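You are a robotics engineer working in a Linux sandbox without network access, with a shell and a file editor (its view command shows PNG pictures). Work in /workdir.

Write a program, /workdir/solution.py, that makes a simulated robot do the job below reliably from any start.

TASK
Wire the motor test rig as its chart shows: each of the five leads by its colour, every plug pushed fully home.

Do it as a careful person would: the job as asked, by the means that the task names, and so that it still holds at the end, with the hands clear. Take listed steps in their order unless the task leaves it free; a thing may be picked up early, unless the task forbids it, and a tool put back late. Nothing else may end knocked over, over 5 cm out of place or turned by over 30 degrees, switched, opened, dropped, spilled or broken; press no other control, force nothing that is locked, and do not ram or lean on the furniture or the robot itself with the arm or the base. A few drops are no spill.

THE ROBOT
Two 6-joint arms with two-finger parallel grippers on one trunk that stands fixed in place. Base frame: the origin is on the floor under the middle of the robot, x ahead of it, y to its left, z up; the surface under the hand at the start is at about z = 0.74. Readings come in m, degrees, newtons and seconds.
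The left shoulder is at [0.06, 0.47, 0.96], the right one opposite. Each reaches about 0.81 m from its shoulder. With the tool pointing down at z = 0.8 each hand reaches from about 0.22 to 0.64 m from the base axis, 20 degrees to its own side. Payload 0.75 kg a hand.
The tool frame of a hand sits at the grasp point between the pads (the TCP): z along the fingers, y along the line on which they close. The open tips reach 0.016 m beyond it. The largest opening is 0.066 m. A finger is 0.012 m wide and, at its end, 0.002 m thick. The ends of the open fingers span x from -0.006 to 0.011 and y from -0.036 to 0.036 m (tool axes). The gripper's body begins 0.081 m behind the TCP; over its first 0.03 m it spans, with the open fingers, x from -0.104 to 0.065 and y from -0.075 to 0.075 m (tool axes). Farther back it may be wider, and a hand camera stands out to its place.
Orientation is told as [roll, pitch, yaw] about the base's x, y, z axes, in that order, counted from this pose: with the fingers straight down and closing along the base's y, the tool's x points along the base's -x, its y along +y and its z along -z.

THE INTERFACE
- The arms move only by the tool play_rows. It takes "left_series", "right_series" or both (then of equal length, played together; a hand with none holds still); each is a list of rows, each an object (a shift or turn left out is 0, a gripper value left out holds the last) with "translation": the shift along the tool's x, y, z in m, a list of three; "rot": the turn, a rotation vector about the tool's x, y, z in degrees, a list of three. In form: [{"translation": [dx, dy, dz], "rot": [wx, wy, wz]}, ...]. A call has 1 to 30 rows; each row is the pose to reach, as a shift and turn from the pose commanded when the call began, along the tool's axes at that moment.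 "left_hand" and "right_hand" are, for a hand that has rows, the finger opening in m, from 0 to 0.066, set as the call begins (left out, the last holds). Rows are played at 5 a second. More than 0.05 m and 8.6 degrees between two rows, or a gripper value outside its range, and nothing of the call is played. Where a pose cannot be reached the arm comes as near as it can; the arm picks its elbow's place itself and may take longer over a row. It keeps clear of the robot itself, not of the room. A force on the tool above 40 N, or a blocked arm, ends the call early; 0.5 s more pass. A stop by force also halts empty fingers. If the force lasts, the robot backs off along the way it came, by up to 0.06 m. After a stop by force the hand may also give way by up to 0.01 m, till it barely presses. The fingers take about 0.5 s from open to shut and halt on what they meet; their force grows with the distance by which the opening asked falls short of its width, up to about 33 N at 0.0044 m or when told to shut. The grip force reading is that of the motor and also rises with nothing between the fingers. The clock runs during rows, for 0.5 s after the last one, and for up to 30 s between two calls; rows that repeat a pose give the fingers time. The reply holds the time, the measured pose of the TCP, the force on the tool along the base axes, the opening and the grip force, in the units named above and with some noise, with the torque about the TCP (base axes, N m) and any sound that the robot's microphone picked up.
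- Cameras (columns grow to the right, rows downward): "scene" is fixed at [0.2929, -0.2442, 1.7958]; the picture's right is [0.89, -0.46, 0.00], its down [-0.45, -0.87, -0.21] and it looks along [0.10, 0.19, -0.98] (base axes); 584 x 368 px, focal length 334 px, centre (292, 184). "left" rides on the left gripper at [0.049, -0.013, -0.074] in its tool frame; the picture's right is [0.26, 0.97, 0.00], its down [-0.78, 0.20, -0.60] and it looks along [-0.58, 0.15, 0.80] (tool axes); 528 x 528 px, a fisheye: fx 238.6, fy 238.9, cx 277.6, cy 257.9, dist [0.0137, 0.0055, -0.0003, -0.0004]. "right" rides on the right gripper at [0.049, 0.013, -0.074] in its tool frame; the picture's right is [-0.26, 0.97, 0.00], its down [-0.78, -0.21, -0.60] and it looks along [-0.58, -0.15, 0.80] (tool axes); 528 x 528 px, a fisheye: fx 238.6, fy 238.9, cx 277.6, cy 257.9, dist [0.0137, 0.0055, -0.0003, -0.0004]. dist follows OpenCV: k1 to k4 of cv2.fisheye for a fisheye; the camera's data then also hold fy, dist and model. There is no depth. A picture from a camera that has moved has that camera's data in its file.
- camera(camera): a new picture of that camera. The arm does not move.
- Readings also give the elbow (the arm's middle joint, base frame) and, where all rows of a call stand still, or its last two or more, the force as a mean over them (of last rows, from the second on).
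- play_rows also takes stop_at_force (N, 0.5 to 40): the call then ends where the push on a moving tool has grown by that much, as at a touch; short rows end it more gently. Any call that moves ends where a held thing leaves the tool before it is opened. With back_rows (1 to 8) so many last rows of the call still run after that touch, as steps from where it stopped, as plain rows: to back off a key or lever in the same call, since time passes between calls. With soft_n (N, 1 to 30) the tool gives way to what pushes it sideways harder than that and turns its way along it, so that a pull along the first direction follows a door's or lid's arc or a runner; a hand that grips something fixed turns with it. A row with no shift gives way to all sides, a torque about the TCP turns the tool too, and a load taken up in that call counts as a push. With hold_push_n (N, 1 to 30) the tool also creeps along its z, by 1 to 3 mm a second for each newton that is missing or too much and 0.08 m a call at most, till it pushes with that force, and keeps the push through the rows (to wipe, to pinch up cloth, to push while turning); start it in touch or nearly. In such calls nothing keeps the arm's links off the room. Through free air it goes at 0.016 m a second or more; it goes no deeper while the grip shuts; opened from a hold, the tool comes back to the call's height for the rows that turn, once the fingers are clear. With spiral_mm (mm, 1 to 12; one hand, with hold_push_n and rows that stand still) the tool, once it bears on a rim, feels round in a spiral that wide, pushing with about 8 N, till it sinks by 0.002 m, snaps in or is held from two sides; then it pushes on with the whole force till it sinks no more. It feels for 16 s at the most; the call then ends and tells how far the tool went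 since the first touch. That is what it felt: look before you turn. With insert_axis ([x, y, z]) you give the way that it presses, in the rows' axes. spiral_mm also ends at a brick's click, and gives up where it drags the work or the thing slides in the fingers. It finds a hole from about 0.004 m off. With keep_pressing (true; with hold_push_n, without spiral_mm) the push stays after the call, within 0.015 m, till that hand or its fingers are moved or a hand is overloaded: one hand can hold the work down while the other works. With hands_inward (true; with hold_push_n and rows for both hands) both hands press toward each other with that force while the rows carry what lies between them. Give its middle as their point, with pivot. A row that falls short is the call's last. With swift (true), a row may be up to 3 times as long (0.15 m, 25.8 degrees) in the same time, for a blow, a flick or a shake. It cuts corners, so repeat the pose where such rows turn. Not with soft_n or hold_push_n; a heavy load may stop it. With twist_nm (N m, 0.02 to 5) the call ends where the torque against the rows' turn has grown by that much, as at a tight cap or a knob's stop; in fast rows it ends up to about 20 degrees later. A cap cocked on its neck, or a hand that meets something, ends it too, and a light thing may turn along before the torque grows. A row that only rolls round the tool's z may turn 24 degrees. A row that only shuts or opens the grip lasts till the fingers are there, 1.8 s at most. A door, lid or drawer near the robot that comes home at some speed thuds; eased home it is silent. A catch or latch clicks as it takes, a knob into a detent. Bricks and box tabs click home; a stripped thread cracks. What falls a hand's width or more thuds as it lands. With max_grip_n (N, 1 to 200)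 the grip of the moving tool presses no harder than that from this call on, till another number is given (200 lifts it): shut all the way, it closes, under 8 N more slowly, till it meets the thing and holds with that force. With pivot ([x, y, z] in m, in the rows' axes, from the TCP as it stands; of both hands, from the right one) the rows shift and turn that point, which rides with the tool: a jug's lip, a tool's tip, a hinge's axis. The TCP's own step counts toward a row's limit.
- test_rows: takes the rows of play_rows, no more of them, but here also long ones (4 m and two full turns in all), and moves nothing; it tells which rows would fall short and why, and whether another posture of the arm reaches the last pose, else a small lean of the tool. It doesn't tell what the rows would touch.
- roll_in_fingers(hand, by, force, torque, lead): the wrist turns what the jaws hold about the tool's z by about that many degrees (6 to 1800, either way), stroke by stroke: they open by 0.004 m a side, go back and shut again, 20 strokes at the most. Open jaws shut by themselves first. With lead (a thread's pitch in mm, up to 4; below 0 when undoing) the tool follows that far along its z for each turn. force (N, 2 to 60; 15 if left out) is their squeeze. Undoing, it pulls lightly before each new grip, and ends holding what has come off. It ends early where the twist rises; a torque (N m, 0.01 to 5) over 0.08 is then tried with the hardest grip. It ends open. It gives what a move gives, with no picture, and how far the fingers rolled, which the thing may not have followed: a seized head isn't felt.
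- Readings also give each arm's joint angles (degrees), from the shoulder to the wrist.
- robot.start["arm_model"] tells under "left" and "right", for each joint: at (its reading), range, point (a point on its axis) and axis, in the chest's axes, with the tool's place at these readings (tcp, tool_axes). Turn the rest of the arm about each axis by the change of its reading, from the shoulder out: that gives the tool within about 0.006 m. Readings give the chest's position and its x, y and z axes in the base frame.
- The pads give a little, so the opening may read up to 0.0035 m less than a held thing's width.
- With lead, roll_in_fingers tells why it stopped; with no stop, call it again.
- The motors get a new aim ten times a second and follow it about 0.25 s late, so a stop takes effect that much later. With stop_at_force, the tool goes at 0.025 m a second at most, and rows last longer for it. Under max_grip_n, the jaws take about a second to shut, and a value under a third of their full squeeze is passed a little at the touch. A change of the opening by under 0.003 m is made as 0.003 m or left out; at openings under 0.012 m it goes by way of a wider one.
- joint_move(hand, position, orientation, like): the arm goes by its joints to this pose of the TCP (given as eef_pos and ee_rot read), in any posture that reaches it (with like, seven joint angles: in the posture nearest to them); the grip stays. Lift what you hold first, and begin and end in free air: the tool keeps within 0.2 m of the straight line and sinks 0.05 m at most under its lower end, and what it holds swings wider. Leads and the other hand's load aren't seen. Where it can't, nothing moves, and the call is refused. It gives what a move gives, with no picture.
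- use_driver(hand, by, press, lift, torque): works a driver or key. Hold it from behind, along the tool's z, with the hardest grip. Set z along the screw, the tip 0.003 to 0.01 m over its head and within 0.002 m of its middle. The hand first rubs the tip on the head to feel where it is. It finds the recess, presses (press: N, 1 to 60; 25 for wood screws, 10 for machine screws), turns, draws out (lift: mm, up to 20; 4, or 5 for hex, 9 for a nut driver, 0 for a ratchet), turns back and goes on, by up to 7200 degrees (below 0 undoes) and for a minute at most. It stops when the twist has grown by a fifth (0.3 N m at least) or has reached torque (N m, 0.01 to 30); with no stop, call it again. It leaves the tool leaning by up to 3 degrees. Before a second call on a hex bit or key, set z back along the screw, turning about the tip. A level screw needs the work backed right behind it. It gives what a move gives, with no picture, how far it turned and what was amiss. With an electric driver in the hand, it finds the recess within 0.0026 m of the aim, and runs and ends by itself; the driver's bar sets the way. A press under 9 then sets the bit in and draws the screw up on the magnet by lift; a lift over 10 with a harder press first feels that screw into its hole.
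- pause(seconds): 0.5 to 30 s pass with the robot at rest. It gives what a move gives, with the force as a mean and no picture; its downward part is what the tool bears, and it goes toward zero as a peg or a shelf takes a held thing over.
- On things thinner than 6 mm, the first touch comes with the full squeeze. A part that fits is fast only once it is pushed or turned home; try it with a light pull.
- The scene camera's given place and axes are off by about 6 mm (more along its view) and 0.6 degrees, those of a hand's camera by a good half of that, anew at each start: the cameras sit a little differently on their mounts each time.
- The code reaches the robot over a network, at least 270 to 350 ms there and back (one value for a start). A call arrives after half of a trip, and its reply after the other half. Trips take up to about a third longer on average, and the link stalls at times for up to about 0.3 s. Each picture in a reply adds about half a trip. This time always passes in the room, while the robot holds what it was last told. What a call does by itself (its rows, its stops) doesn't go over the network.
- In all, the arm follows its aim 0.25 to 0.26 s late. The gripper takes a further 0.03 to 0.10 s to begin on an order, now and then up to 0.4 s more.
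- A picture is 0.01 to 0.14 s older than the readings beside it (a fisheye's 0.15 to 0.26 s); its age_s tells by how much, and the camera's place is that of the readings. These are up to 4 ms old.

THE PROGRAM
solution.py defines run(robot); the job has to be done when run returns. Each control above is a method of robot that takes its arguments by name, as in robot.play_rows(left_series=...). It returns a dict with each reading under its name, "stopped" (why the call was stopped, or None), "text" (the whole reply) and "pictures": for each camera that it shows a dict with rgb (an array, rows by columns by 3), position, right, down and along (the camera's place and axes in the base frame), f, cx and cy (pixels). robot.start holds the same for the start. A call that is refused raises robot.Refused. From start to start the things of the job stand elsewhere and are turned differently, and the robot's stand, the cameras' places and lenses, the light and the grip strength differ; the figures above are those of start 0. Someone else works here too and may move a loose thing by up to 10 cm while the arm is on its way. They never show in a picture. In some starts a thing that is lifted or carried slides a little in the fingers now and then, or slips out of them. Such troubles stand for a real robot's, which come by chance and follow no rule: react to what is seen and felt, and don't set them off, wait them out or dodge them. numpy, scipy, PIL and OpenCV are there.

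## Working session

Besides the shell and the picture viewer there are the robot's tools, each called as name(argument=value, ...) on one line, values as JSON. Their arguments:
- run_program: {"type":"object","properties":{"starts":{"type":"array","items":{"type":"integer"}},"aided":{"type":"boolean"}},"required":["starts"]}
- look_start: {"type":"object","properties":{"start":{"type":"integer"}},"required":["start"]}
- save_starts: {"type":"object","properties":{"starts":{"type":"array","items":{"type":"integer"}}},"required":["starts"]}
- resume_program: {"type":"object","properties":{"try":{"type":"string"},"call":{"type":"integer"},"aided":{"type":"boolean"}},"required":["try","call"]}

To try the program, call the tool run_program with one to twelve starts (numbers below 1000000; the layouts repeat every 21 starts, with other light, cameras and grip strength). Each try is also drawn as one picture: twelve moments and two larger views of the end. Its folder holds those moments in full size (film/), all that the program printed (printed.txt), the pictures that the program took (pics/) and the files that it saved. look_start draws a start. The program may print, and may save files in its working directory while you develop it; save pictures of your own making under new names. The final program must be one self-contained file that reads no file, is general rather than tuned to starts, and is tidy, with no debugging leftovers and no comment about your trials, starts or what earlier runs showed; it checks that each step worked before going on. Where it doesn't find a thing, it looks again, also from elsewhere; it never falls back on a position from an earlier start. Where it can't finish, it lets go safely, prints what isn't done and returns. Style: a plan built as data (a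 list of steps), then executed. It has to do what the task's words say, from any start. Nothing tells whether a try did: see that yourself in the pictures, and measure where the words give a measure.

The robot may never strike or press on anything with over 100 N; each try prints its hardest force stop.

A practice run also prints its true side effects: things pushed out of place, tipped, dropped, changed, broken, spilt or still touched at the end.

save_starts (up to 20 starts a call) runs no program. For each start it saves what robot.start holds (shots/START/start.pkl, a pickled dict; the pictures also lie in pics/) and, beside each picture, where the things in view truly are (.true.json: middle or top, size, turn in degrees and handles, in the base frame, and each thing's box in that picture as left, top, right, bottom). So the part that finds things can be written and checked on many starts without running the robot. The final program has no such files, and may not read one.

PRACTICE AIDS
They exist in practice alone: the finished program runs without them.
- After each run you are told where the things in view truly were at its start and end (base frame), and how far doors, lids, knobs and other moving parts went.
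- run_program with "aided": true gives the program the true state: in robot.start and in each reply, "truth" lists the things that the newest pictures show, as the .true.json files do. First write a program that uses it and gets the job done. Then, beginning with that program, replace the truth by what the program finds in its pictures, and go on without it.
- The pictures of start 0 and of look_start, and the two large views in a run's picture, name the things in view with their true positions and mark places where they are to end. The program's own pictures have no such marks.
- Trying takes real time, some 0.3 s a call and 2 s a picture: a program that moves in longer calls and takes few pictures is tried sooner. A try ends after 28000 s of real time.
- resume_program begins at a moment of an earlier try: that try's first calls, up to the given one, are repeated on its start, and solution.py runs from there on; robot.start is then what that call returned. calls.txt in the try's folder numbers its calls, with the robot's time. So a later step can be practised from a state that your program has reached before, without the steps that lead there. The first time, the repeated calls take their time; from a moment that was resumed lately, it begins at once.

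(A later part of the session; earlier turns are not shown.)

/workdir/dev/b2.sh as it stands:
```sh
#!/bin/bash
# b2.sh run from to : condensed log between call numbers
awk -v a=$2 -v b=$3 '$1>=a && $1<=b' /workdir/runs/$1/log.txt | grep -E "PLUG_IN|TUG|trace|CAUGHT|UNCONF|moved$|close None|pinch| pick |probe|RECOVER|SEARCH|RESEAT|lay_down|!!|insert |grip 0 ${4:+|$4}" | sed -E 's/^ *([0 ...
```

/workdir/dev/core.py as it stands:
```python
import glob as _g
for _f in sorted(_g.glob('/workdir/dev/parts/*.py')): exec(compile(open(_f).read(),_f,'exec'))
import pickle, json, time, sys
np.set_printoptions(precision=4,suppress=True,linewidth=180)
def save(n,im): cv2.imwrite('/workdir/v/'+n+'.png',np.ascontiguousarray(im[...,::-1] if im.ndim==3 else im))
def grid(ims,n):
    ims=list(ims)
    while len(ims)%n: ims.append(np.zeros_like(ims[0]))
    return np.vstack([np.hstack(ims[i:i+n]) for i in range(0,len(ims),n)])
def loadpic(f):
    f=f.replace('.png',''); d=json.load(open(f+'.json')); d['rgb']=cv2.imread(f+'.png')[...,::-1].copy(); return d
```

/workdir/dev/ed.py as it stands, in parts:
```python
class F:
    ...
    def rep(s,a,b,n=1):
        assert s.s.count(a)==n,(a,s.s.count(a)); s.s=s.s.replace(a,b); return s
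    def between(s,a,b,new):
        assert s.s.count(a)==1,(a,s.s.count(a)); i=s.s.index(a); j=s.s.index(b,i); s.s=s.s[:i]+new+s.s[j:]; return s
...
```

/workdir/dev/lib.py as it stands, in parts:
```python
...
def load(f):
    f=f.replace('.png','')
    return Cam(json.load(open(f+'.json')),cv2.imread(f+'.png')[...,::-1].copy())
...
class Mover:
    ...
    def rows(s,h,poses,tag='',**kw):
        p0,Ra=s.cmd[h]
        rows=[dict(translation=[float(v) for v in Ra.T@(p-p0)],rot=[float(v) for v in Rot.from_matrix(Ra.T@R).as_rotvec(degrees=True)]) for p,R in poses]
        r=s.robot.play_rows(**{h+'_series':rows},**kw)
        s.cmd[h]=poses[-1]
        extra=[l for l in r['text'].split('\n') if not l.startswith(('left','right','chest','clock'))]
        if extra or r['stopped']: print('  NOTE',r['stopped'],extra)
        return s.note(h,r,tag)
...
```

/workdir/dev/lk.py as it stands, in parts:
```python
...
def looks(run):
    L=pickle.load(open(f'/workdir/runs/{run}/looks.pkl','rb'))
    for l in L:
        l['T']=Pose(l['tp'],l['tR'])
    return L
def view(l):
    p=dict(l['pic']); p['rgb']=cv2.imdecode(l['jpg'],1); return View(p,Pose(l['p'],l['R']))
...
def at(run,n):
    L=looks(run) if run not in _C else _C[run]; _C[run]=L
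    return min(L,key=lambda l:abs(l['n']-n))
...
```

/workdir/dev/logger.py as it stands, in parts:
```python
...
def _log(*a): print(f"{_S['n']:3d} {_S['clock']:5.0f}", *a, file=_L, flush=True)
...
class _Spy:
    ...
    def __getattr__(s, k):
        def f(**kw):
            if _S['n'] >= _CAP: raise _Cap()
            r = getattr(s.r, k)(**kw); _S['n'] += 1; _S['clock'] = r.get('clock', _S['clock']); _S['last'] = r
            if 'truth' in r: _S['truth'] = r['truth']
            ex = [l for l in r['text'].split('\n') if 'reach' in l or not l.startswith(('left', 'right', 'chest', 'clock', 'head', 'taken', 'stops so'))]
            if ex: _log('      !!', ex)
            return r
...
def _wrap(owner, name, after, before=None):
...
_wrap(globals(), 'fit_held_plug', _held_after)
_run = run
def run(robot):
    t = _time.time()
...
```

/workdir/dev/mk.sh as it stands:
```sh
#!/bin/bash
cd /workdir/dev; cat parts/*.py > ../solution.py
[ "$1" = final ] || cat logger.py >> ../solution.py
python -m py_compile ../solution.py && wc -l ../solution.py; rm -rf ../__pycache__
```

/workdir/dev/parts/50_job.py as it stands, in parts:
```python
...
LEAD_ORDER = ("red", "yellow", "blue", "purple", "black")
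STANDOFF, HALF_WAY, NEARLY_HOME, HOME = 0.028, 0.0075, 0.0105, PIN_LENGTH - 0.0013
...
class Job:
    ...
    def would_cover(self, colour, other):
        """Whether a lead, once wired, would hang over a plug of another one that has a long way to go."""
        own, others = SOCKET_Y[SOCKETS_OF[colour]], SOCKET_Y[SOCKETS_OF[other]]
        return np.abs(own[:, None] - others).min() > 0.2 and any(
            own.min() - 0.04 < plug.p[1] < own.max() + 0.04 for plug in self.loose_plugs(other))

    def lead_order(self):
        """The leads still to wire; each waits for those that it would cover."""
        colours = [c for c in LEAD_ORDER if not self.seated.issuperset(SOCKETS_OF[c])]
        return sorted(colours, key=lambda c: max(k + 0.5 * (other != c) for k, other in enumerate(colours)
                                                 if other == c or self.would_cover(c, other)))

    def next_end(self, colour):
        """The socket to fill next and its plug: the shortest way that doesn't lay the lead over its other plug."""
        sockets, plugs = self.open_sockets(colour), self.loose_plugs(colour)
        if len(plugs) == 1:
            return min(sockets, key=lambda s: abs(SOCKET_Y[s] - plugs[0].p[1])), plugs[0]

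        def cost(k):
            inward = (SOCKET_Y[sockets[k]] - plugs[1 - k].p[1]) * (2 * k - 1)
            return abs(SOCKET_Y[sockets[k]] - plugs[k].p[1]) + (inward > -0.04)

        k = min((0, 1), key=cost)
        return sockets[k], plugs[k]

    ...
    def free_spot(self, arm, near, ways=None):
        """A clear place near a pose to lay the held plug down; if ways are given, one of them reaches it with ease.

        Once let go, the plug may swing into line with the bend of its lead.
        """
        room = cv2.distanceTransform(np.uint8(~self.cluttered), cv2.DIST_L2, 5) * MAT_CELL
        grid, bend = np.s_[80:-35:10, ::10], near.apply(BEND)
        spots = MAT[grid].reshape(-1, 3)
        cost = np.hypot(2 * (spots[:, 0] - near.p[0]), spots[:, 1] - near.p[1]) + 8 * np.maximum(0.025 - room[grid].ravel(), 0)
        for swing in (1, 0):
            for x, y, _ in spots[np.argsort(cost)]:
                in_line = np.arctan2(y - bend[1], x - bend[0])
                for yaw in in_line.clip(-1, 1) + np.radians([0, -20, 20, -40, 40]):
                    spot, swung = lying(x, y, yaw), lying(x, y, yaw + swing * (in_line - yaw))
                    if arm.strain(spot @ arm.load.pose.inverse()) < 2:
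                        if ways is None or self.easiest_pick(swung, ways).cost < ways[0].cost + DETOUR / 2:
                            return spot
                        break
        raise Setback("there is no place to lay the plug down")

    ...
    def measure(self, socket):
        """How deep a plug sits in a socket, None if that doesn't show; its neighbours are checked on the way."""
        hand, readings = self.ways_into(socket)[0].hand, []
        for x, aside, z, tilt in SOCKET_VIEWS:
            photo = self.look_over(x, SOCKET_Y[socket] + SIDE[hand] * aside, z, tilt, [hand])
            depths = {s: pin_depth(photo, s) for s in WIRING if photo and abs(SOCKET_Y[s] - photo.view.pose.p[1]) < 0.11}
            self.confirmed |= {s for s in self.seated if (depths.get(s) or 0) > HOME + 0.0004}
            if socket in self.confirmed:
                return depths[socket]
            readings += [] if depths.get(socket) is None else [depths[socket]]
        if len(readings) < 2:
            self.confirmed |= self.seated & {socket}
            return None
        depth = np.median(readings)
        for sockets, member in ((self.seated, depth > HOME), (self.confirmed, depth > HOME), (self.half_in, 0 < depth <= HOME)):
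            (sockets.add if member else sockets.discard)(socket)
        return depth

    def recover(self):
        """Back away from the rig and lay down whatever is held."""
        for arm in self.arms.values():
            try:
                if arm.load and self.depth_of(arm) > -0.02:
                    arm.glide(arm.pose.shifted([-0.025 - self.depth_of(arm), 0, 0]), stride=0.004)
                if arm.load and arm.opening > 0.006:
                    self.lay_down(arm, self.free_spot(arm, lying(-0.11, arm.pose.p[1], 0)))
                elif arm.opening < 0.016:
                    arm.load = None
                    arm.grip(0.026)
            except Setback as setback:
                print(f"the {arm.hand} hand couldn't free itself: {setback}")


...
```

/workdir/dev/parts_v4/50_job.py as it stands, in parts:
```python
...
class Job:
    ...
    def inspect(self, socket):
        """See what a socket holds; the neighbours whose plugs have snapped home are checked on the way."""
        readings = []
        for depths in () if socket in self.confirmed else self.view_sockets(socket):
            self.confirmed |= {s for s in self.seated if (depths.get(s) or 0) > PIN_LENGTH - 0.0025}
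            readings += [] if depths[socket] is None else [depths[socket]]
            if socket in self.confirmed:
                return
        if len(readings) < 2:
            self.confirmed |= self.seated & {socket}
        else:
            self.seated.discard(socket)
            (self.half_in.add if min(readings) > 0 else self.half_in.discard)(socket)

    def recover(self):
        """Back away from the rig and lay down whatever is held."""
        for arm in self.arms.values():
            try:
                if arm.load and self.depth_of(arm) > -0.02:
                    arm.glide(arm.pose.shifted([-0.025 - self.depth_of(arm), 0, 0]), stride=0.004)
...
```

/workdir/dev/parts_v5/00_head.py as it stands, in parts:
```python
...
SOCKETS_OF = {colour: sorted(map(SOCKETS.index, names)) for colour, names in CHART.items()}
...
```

View /workdir/v/a.png

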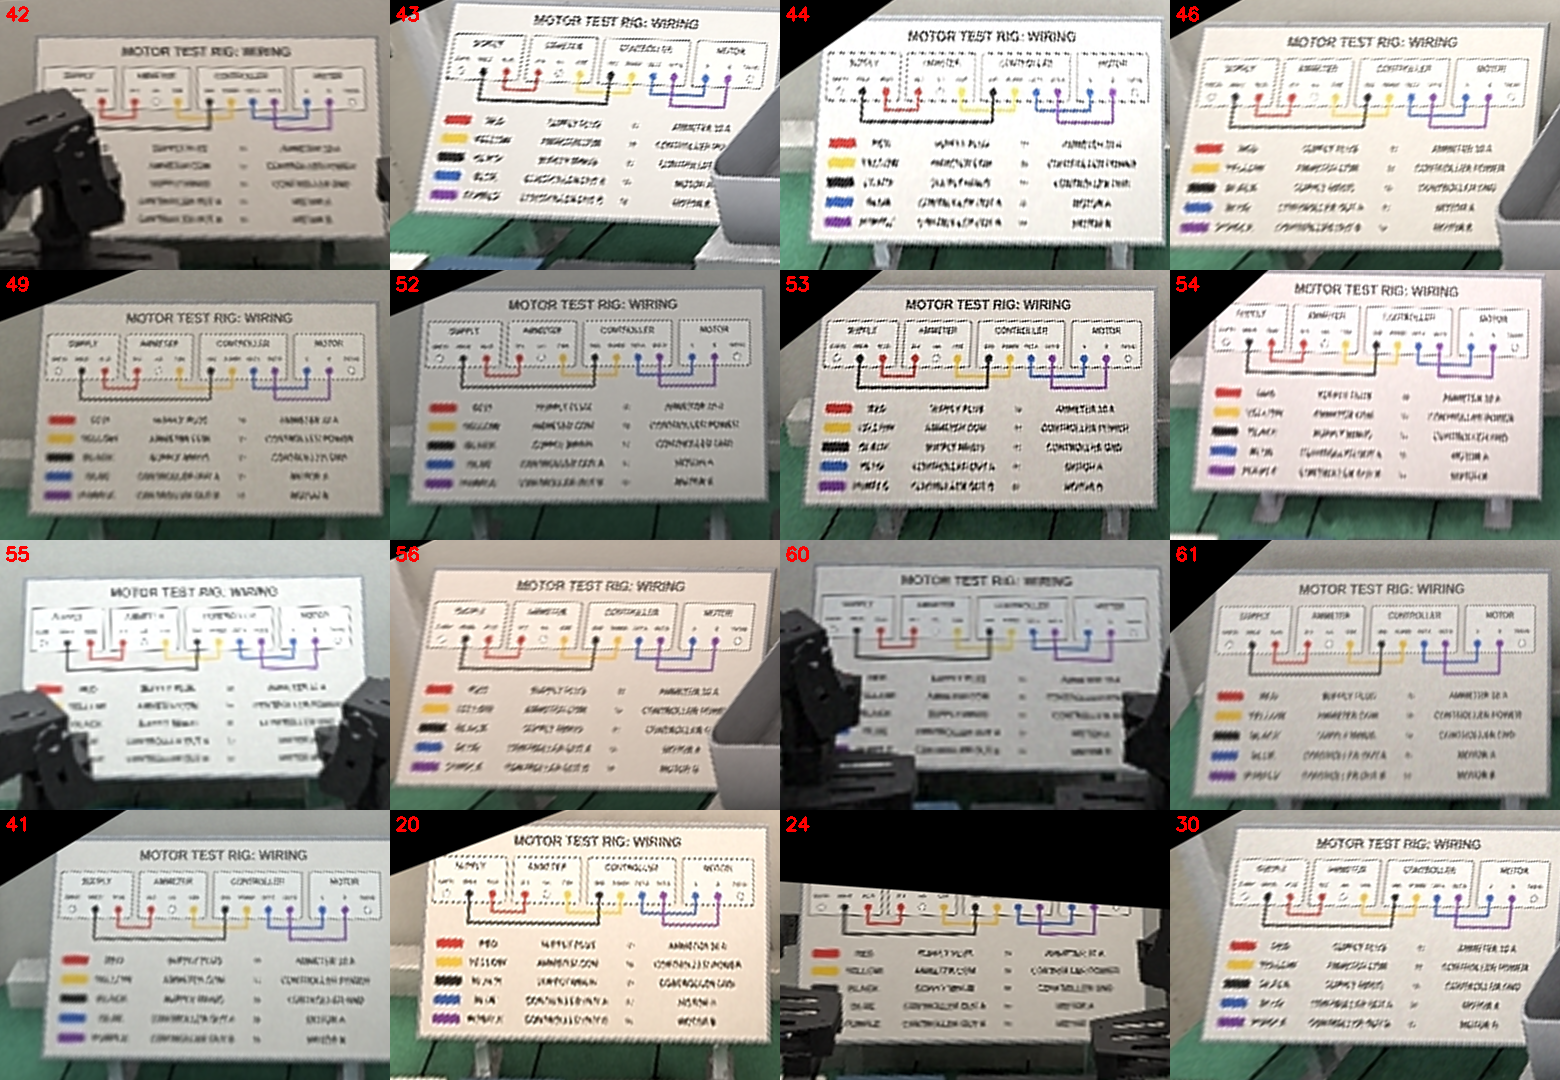

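```bash
cd /workdir/dev; grep ORDER ../runs/016_start54/log.txt; ./b2.sh 016_start54 0 400 | cut -c1-900; cat ../runs/016_start54/printed.txt
```

```text
 23    52 ORDER yellow blue purple red black

23 PLUG_IN yellow [5, 7] | 24 pick left yellow [-101 -89 6 ] y-38 t 35 | pinch True [-96 -86 2] y-36 p-4 r1 | insert 5 r -0 | probe True 0,0 | !! SNAP
47 PLUG_IN yellow [7] | 48 pick right yellow [-150 -151 5] y-38 t 30 | pinch True [-153 -159 5] y-50 | insert 7 r 0 | probe True -0,0 | !! SNAP
72 PLUG_IN blue [8, 10] | 72 pick right blue [-127 -233 6 ] y37 t 35 sw 24 | pinch True [-127 -232 5] y37 | insert 8 r 0 | probe False -0,0 | probe False -0,0 | probe True -0,1 | !! SNAP
105 PLUG_IN blue [10] | 105 pick right blue [-73 -302 5] y36 t 35 sw 12 | moved | 108 pick right blue [-71 -295 6] y-24 t 30 | pinch True [-71 -295 5] y-25 | insert 10 r 0 | probe True -0,0 | !! SNAP
132 PLUG_IN purple [9, 11] | 132 pick right purple [-61 34 5] y5 t 30 | pinch True [-60 34 5] y5 | insert 11 r -6 | probe True -0,0 | !! SNAP
156 PLUG_IN purple [9] | 156 pick right purple [-70 126 5] y2 t 40 sw 24 | moved | 158 pick right purple [-78 115 5] y67 t 35 | pinch True [-80 115 5] y70 | insert 9 r 0 | probe True -0,0 | !! SNAP
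181 PLUG_IN red [2, 3] | 182 pick left red [-85 42 5] y-14 t 30 | moved | 184 pick left red [-97 78 6 ] y-12 t 30 | moved | 186 pick left red [-102 13 5] y-23 t 30 | moved | 188 pick left red [-95 97 6 ] y-13 t 30 | moved | 190 pick left red [-105 -13 5] y-5 t 30 | pinch True [-105 -14 5] y-3 | insert 3 r -0 | probe True 0,0 | !! SNAP
213 PLUG_IN red [2] | 213 SEARCH red 1 | 223 pick left red [-142 -99 5] y-82 t 35 | moved | 225 SEARCH red 1 | 233 pick left red [-142 -109 5] y-79 t 35 | 238 close None from [-142 -114 6] y-74 | 239 pick left red [-142 -114 6] y-74 t 35 | pinch True [-144 -111 9] y-83 p-11 r-2 [-8 20 1] | insert 2 r -0 | 251 !! ['stopped in row 17 (left hand): the force on the tool passed its limit at 40 N (th
251 RECOVER Halted('stopped in row 17 (left hand): the force on the tool passed its limit  | 251 lay_down [-110 160 6] y14
258 PLUG_IN red [2] | 258 pick left red [-104 158 5] y-18 t 25 | pinch True [-104 158 5] y-19 | insert 2 r -0 | probe False 0,0 | probe True 0,0 | !! SNAP
286 PLUG_IN black [1, 6] | 286 pick left black [-62 299 6] y-4 t 30 sw 12 | pinch True [-62 299 5] y-5 | insert 1 r -0 | probe True 0,0 | !! SNAP
310 PLUG_IN black [6] | 310 pick left black [-69 210 6 ] y2 t 35 | pinch True [-69 210 5] y2 | insert 6 r -12 | probe False 0,0 | probe False 0,0 | probe False 0,1 | probe True 0,-1 | !! SNAP
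357 RECOVER None
wire red: stopped in row 17 (left hand): the force on the tool passed its limit at 40 N (the readings are from after the stop); the commanded pose is now the measured one
All ten plugs are home.
```

View /workdir/runs/016_start54/film.png

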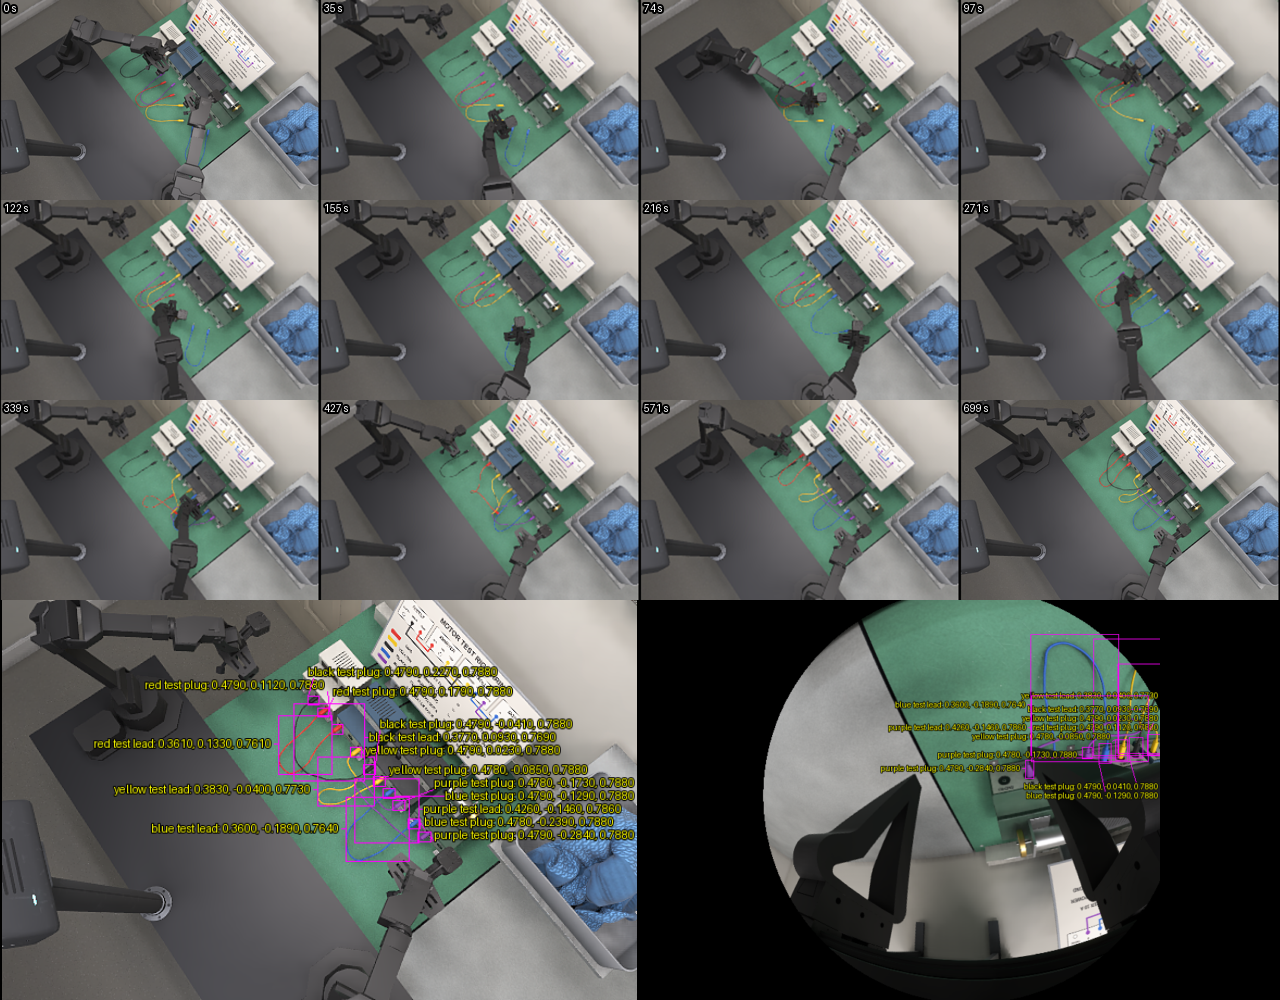

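```bash
cd /workdir/dev; awk '$1>=244 && $1<=259' ../runs/016_start54/log.txt | cut -c1-220; python - <<'E'
from lk import *
run='016_start54'; ims=[]
for n in (8,10,20,22,181,225,233,240,257):
    l=at(run,n); im=(255*(view(l).rgb/200).clip(0,1)**0.7).astype(np.uint8)[::-1,::-1][68:,24:504].copy(); cv2.putText(im,str(l['n']),(5,20),0,0.7,(255,255,0),2); ims.append(im)
im=cv2.imread('/workdir/runs/016_start54/lift250.jpg')[...,::-1]; ims[3]=(255*(im/200).clip(0,1)**0.7).astype(np.uint8)[::-1,::-1][68:,24:504].copy()
save('a',grid(ims,3))
E
```

```text
244   495     sight left True [-0.5  0.4  0.2] [-0.  -0.1  0. ]
244   495       true red te [-151.5 -112.2    9.1] [0.335, -0.138, 0.751] -105.0 72
244   495   close [-144.3 -111.     9.1] y-83 p-11.8 r-2 from [-143.9 -111.9    7.5] y-83 p-6.8 r-2
245   499   glide [-145.  -105.7   24.7] err [ 1.3 -0.8  2.5] [-0.1 -0.4 -0.2] dq -0.10 0.39 0.26 -0.31 0.50 0.12 F [-0.9  2.6  1.7]
246   500   glide [-145.6 -105.4   26.7] err [-0.3  2.2  1. ] [ 0.1 -0.1 -0. ] dq -0.14 1.74 1.46 0.00 -0.29 -0.35 F [  4.4 -10.3  -3.2]
247   502   grip 0 0.0109 [-146.8 -103.9   28.3]
247   502   pinch True [-144.3 -111.     9.1] y-83 p-11.8 r-2 [-8.  20.   1.5]
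248   504   glide [-149.8  -80.    40.3] err [ 0.3 -0.   0.7] [ 0.  -0.1 -0. ] dq 0.22 2.46 -0.13 -0.07 0.35 0.21 F [ 3.5 -6.4 -3.2]
249   506   glide [-149.5  -80.1  100. ] err [1.6 0.1 1.1] [ 0.1 -0.3 -0. ] dq 0.19 2.56 0.36 0.12 0.07 -0.13 F [-0.4 -0.7 -1.9]
250   506  picked [ -0.7   0.  -20.6] y0 p-35.0 r0
250   506  insert 2 y 0.207 roll -0.0
251   510       !! ['stopped in row 17 (left hand): the force on the tool passed its limit at 40 N (the readings are from after the stop); the commanded pose is now the measured one']
251   510 RECOVER Halted('stopped in row 17 (left hand): the force on the tool passed its limit at 40 N (the readings are from after the stop); the commanded pose is now the measured one')
251   510  lay_down [-110.  160.    6.] y14 p0.0 r0
252   512   glide [-105.8  110.   120. ] err [ 0.7 -1.8 -2. ] [-0.3  0.5  0.1] dq -0.13 2.32 0.28 0.92 -0.42 -0.44 F [ 0.7 -0.1 -1.5]
253   513   jump left [-115.1  108.3  128. ] err [ 1.8 -0.9 -3.6] [ 0.5  0.  -0.1] dq -0.05 1.91 -0.23 0.22 0.17 -0.30 F [ 1.4 -3.7 -2. ]
254   517   travel left [-120.8  157.3   35.3] err [ 1.2 -0.5  0. ] [-0.1 -0.3 -0. ] dq -0.16 0.46 0.72 0.01 0.14 0.24 F [-0.6  2.5  1.6]
255   518   glide [-120.8  157.3   24.8] err [ 1.6 -1.7  1.2] [-0.2 -0.3 -0.1] dq -0.13 0.40 0.50 0.11 0.24 0.02 F [-0.6  2.3  1.7]
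256   520   grip 0.024 0.0239 [-118.9  154.8   25.9]
257   522   glide [-120.8  157.3   81.3] err [-0.2 -0.2  0.9] [-0.2  0.1  0.2] dq -0.13 1.73 0.71 0.27 -0.13 0.14 F [ 1.3  0.  -3.6]
258   522     sight left True [ 0.1  0.1 -0.5] [-0.1  0.   0. ]
258   522       true red te [-97.5 154.6   4. ] [0.388, 0.129, 0.746] -19.0 90
258   522     saw red [-104.  159.    6.] -18 0.76; red [-10. 145.  14.] 5 0.43; black [-70. 212.   6.] -4 0.79;
258   522 PLUG_IN red [2]
258   522  pick left red [-104.3  158.6    5.8] y-18 p-0.9 r-0 tilt 25 sw 0
259   527   travel left [-104.   158.5   76.3] err [ 0.9 -0.5 -0. ] [-0.  -0.4 -0. ] dq 0.29 0.47 -0.09 -0.31 0.10 0.52 F [ 0.6 -0.9  2.3]
```

View /workdir/v/a.png

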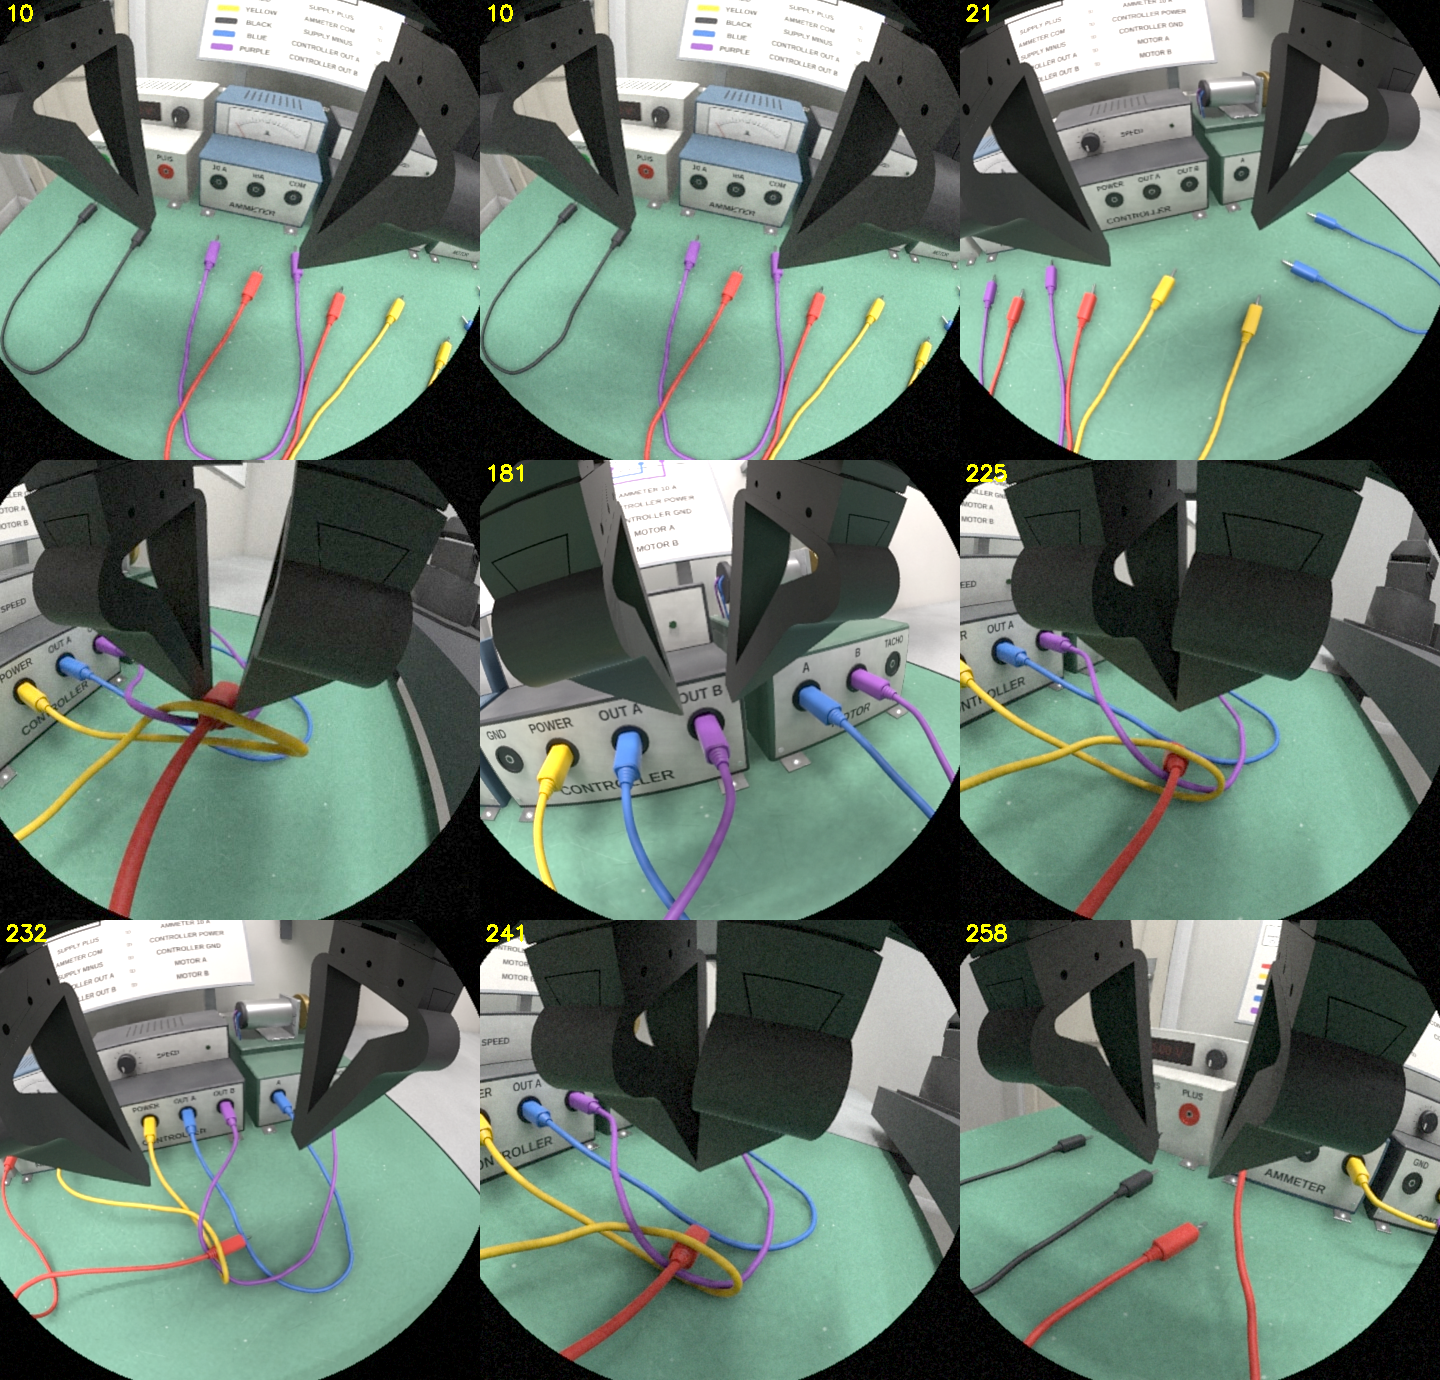

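```bash
cd /workdir/runs; for r in 015_* 016_* 013_*; do n=${r#*start}; echo "L$((n%21)) $r $(grep -m1 ORDER $r/log.txt | sed 's/.*ORDER//') calls $(tail -1 $r/log.txt | awk '{print $1}') tugs $(grep -c ' TUG' $r/log.txt) stops $(grep -c 'stopped in' $r/printed.txt)"; done | sort -V; cat 012_start12/printed.txt 013_start12/printed.txt 015_start33/printed.txt | cut -c1-200
```

```text
L0 013_start0  red yellow blue purple black calls 451 tugs 5 stops 0
L0 016_start42  red yellow blue purple black calls 320 tugs 0 stops 0
L1 013_start1  red yellow blue purple black calls 489 tugs 6 stops 0
L1 016_start43  red yellow blue purple black calls 307 tugs 1 stops 0
L2 013_start2  red yellow blue purple black calls 560 tugs 6 stops 0
L2 016_start44  red yellow blue purple black calls 363 tugs 0 stops 0
L3 013_start3  red yellow blue purple black calls 560 tugs 5 stops 0
L3 015_start24  red yellow blue purple black calls 321 tugs 0 stops 0
L4 013_start4  red yellow blue purple black calls 465 tugs 1 stops 2
L4 016_start46  red yellow blue purple black calls 357 tugs 0 stops 0
L5 015_start26  red yellow blue purple black calls 341 tugs 0 stops 0
L6 015_start27  red yellow blue purple black calls 309 tugs 0 stops 0
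L7 015_start28  red yellow blue purple black calls 441 tugs 0 stops 0
L7 016_start49  red yellow blue purple black calls 294 tugs 0 stops 0
L8 015_start29  red yellow blue purple black calls 320 tugs 1 stops 0
L9 015_start30  red yellow blue purple black calls 301 tugs 0 stops 0
L10 015_start31  red yellow blue purple black calls 560 tugs 3 stops 0
L10 016_start52  red yellow blue purple black calls 416 tugs 1 stops 0
L11 016_start53  yellow blue purple red black calls 354 tugs 0 stops 0
L12 013_start12  yellow blue purple red black calls 508 tugs 3 stops 0
L12 015_start33  yellow blue purple red black calls 318 tugs 0 stops 1
L12 016_start54  yellow blue purple red black calls 358 tugs 0 stops 1
L13 016_start55  red yellow blue purple black calls 301 tugs 0 stops 0
L14 016_start56  red yellow blue purple black calls 304 tugs 0 stops 0
L15 013_start15  red yellow blue purple black calls 560 tugs 7 stops 0
L15 015_start36  red yellow blue purple black calls 356 tugs 1 stops 0
L16 013_start16  red yellow blue purple black calls 342 tugs 17 stops 0
L16 015_start37  red yellow blue purple black calls 310 tugs 0 stops 0
L17 013_start17  red yellow blue purple black calls 425 tugs 2 stops 0
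L17 015_start38  red yellow blue purple black calls 335 tugs 0 stops 0
L18 013_start18  red yellow blue purple black calls 333 tugs 0 stops 0
L18 016_start60  red yellow blue purple black calls 299 tugs 0 stops 0
L19 013_start19  red yellow blue purple black calls 356 tugs 1 stops 0
L19 016_start61  red yellow blue purple black calls 306 tugs 0 stops 0
L20 013_start20  red yellow blue purple black calls 560 tugs 4 stops 0
L20 015_start41  red yellow blue purple black calls 298 tugs 0 stops 0
wire yellow: stopped in row 8 (left hand): the force on the tool passed its limit at 40 N (the readings are from after the stop); the commanded pose is now the measured one
wire yellow: the pin doesn't find the hole
the push into AMMETER COM ended early: stopped in row 4 (left hand): the arm was blocked; the commanded pose is now the measured one
wire yellow: the plug didn't snap home
wire purple: the plug couldn't be picked up
CAPPED
wire yellow: the plug didn't snap home
wire red: the plug didn't snap home
wire red: the plug didn't snap home
All ten plugs are home.
wire red: stopped in row 18 (left hand): the force on the tool passed its limit at 40 N (the readings are from after the stop); the commanded pose is now the measured one
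All ten plugs are home.
```

```bash
cd /workdir/runs; cat 01[2-6]*/printed.txt | sed -E 's/^[a-z]+ [a-z0-9]+: //; s/row [0-9]+/row N/; s/\((left|right) hand\)//' | cut -c1-130 | sort | uniq -c | sort -rn | head -30; grep -h '!!' 01[56]*/log.txt | sed -E 's/.*!! //' | cut -c1-120 | sed -E 's/[0-9]+/N/g' | sort | uniq -c | sort -rn | head; cat ../dev/ed.py
```

```text
    128 refused: row N steps farther than a row can; nothing moved
     39 All ten plugs are home.
     20 the plug didn't snap home
      8 CAPPED
      7 the pin doesn't find the hole
      6 no snap was heard, so the plug needs a closer look
      5 the plug couldn't be picked up
      5 the lead can't be got hold of
      4 stopped in row N : the force on the tool passed its limit at 40 N (the readings are from after the stop); the commanded pose is no
      4 ['stopped', 'text', 'clock', 'chest position', 'chest axes', 'truth', 'pictures']
      4 STOPPED None
      3 there is no plug to grip
      3 the plug has slipped in the fingers
      3 no loose black plug is in sight
      2 the push into MOTOR B ended early: stopped in row N : the force on the tool passed its limit at 40 N (the readings are from after 
      2 no loose purple plug is in sight
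      2 no loose blue plug is in sight
      1 the push into CONTROLLER OUT B ended early: stopped in row N : the held thing left the tool; the commanded pose is now the measure
      1 the push into AMMETER COM ended early: stopped in row N : the arm was blocked; the commanded pose is now the measured one
      1 ['clock: 6.4', 'right_eef_pos: [0.3412, -0.0583, 1.0993]', 'right_ee_rot: [-0.9, 0.4, 0.3]', 'right_contact_force: [1.0, 1.3, 0.0]
      1 ['clock: 4.6', 'right_eef_pos: [0.3405, -0.1732, 1.1009]', 'right_ee_rot: [-1.0, 1.1, 0.5]', 'right_contact_force: [4.1, 4.1, 2.9]
      1 ['clock: 3.0', 'right_eef_pos: [0.4568, -0.1742, 1.1048]', 'right_ee_rot: [-0.4, 0.7, 0.1]', 'right_contact_force: [-1.8, -1.0, -1
      1 ['clock: 1.8', 'right_eef_pos: [0.4568, -0.1742, 1.1046]', 'right_ee_rot: [-0.4, 0.8, 0.1]', 'right_contact_force: [-2.3, -1.2, -0
      1 Not done: black in SUPPLY MINUS, red in SUPPLY PLUS, red in AMMETER 10 A, yellow in AMMETER COM, black in CONTROLLER GND, yellow i
    239 ['heard: snap']
      2 ['stopped in row N (left hand): the force on the tool passed its limit at N N (the readings are from after the stop); 
class F:
    def __init__(s,name):
        import glob; s.f=name if name.endswith('.py') else glob.glob(f'/workdir/dev/parts/{name}*')[0]; s.s=open(s.f).read()
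    def rep(s,a,b,n=1):
        assert s.s.count(a)==n,(a,s.s.count(a)); s.s=s.s.replace(a,b); return s
    def between(s,a,b,new):
        assert s.s.count(a)==1,(a,s.s.count(a)); i=s.s.index(a); j=s.s.index(b,i); s.s=s.s[:i]+new+s.s[j:]; return s
    def __enter__(s): return s
    def __exit__(s,t,*a):
        if t is None: open(s.f,'w').write(s.s)
```

```bash
cd /workdir/dev; cp -r parts parts_v6; python - <<'E'
from ed import F
with F('50') as f:
    f.between('''        """The leads still to wire; each waits''','''    def next_end''','''        """The leads still to wire; each goes ahead of those that would cover it."""
        colours = [c for c in LEAD_ORDER if not self.seated.issuperset(SOCKETS_OF[c])]
        return sorted(colours, key=lambda c: min(k - 0.5 * (other != c) for k, other in enumerate(colours)
                                                 if other == c or self.would_cover(other, c)))

''')
    f.rep('''        cost = np.hypot(2 * (spots[:, 0] - near.p[0]), spots[:, 1] - near.p[1]) + 8 * np.maximum(0.025 - room[grid].ravel(), 0)
''','''        cost = np.linalg.norm((spots - near.p) * [2, 1, 0], axis=1) + 8 * np.maximum(0.025 - room[grid].ravel(), 0)
''')
    f.rep('''        for sockets, member in ((self.seated, depth > HOME), (self.confirmed, depth > HOME), (self.half_in, 0 < depth <= HOME)):
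            (sockets.add if member else sockets.discard)(socket)
''','''        self.seated.discard(socket)
        self.half_in.discard(socket)
        if depth > HOME:
            self.seated.add(socket)
            self.confirmed.add(socket)
        elif depth > 0:
            self.half_in.add(socket)
''')
    f.rep('''        except Setback as setback:
            print(f"{step.action} {step.subject}: {setback}")
''','''        except (Setback, ValueError, cv2.error) as setback:  # the last two: a picture that yields no fit
            print(f"{step.action} {step.subject}: {setback}")
''')
with F('logger.py') as f:
    f.rep('''            r = getattr(s.r, k)(**kw); _S['n'] += 1;''','''            if k == 'play_rows' and _S.get('drop'):
                key = [x for x in kw if x.endswith('_series')][0]; hand = key[:-7]; rows = kw[key]
                s.r.play_rows(**{key: rows[:max(1, int(len(rows) * _S.pop('drop')))]}); still = [{'translation': [0, 0, 0]}] * 3
                s.r.play_rows(**{key: still, hand + '_hand': 0.03}); r = s.r.play_rows(**{key: still, hand + '_hand': 0.0})
                _S['n'] += 3; r['stopped'] = 'INJECTED DROP'; _log('      !! INJECTED DROP'); return r
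            r = getattr(s.r, k)(**kw); _S['n'] += 1;''')
    f.rep('''_run = run
''','''def _inject(j, a, s):
    _S['ins'] = _S.get('ins', 0) + 1
    if _INJECT and j.calibration.values[0] > -0.015 and _S['ins'] in _INJECT: _S['drop'] = _INJECT[_S['ins']]
_INJECT = {2: 0.5, 5: 0.9, 7: 0.3, 10: 0.7, 14: 0.6}
_wrap(Job, 'insert', None, _inject)
_run = run
''')
E
./mk.sh; awk 'length>122 {print FILENAME": "FNR": "length}' parts/*; python - <<'E'
import pickle,glob
for r in sorted(glob.glob('/workdir/runs/016*')):
    L=pickle.load(open(r+'/looks.pkl','rb')); print(r[-7:],L[-1]['rig'].round(3))
E
```

```text
1808 ../solution.py
parts/30_calibration.py: 99: 123
parts/35_plugs.py: 199: 125
parts/35_plugs.py: 288: 125
parts/40_arm.py: 17: 125
parts/50_job.py: 508: 123
start42 [ 0.542 -0.024  0.742  0.007]
start43 [0.539 0.035 0.741 0.026]
start44 [ 0.543  0.019  0.742 -0.001]
start46 [ 0.547  0.023  0.742 -0.001]
start49 [ 0.536 -0.024  0.744  0.005]
start52 [ 0.541 -0.078  0.742 -0.005]
start53 [ 0.484  0.068  0.742 -0.005]
start54 [ 0.485 -0.026  0.743  0.005]
start55 [ 0.542  0.017  0.742 -0.009]
start56 [0.544 0.026 0.743 0.008]
start60 [0.546 0.025 0.742 0.006]
start61 [ 0.546  0.02   0.742 -0.003]
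```

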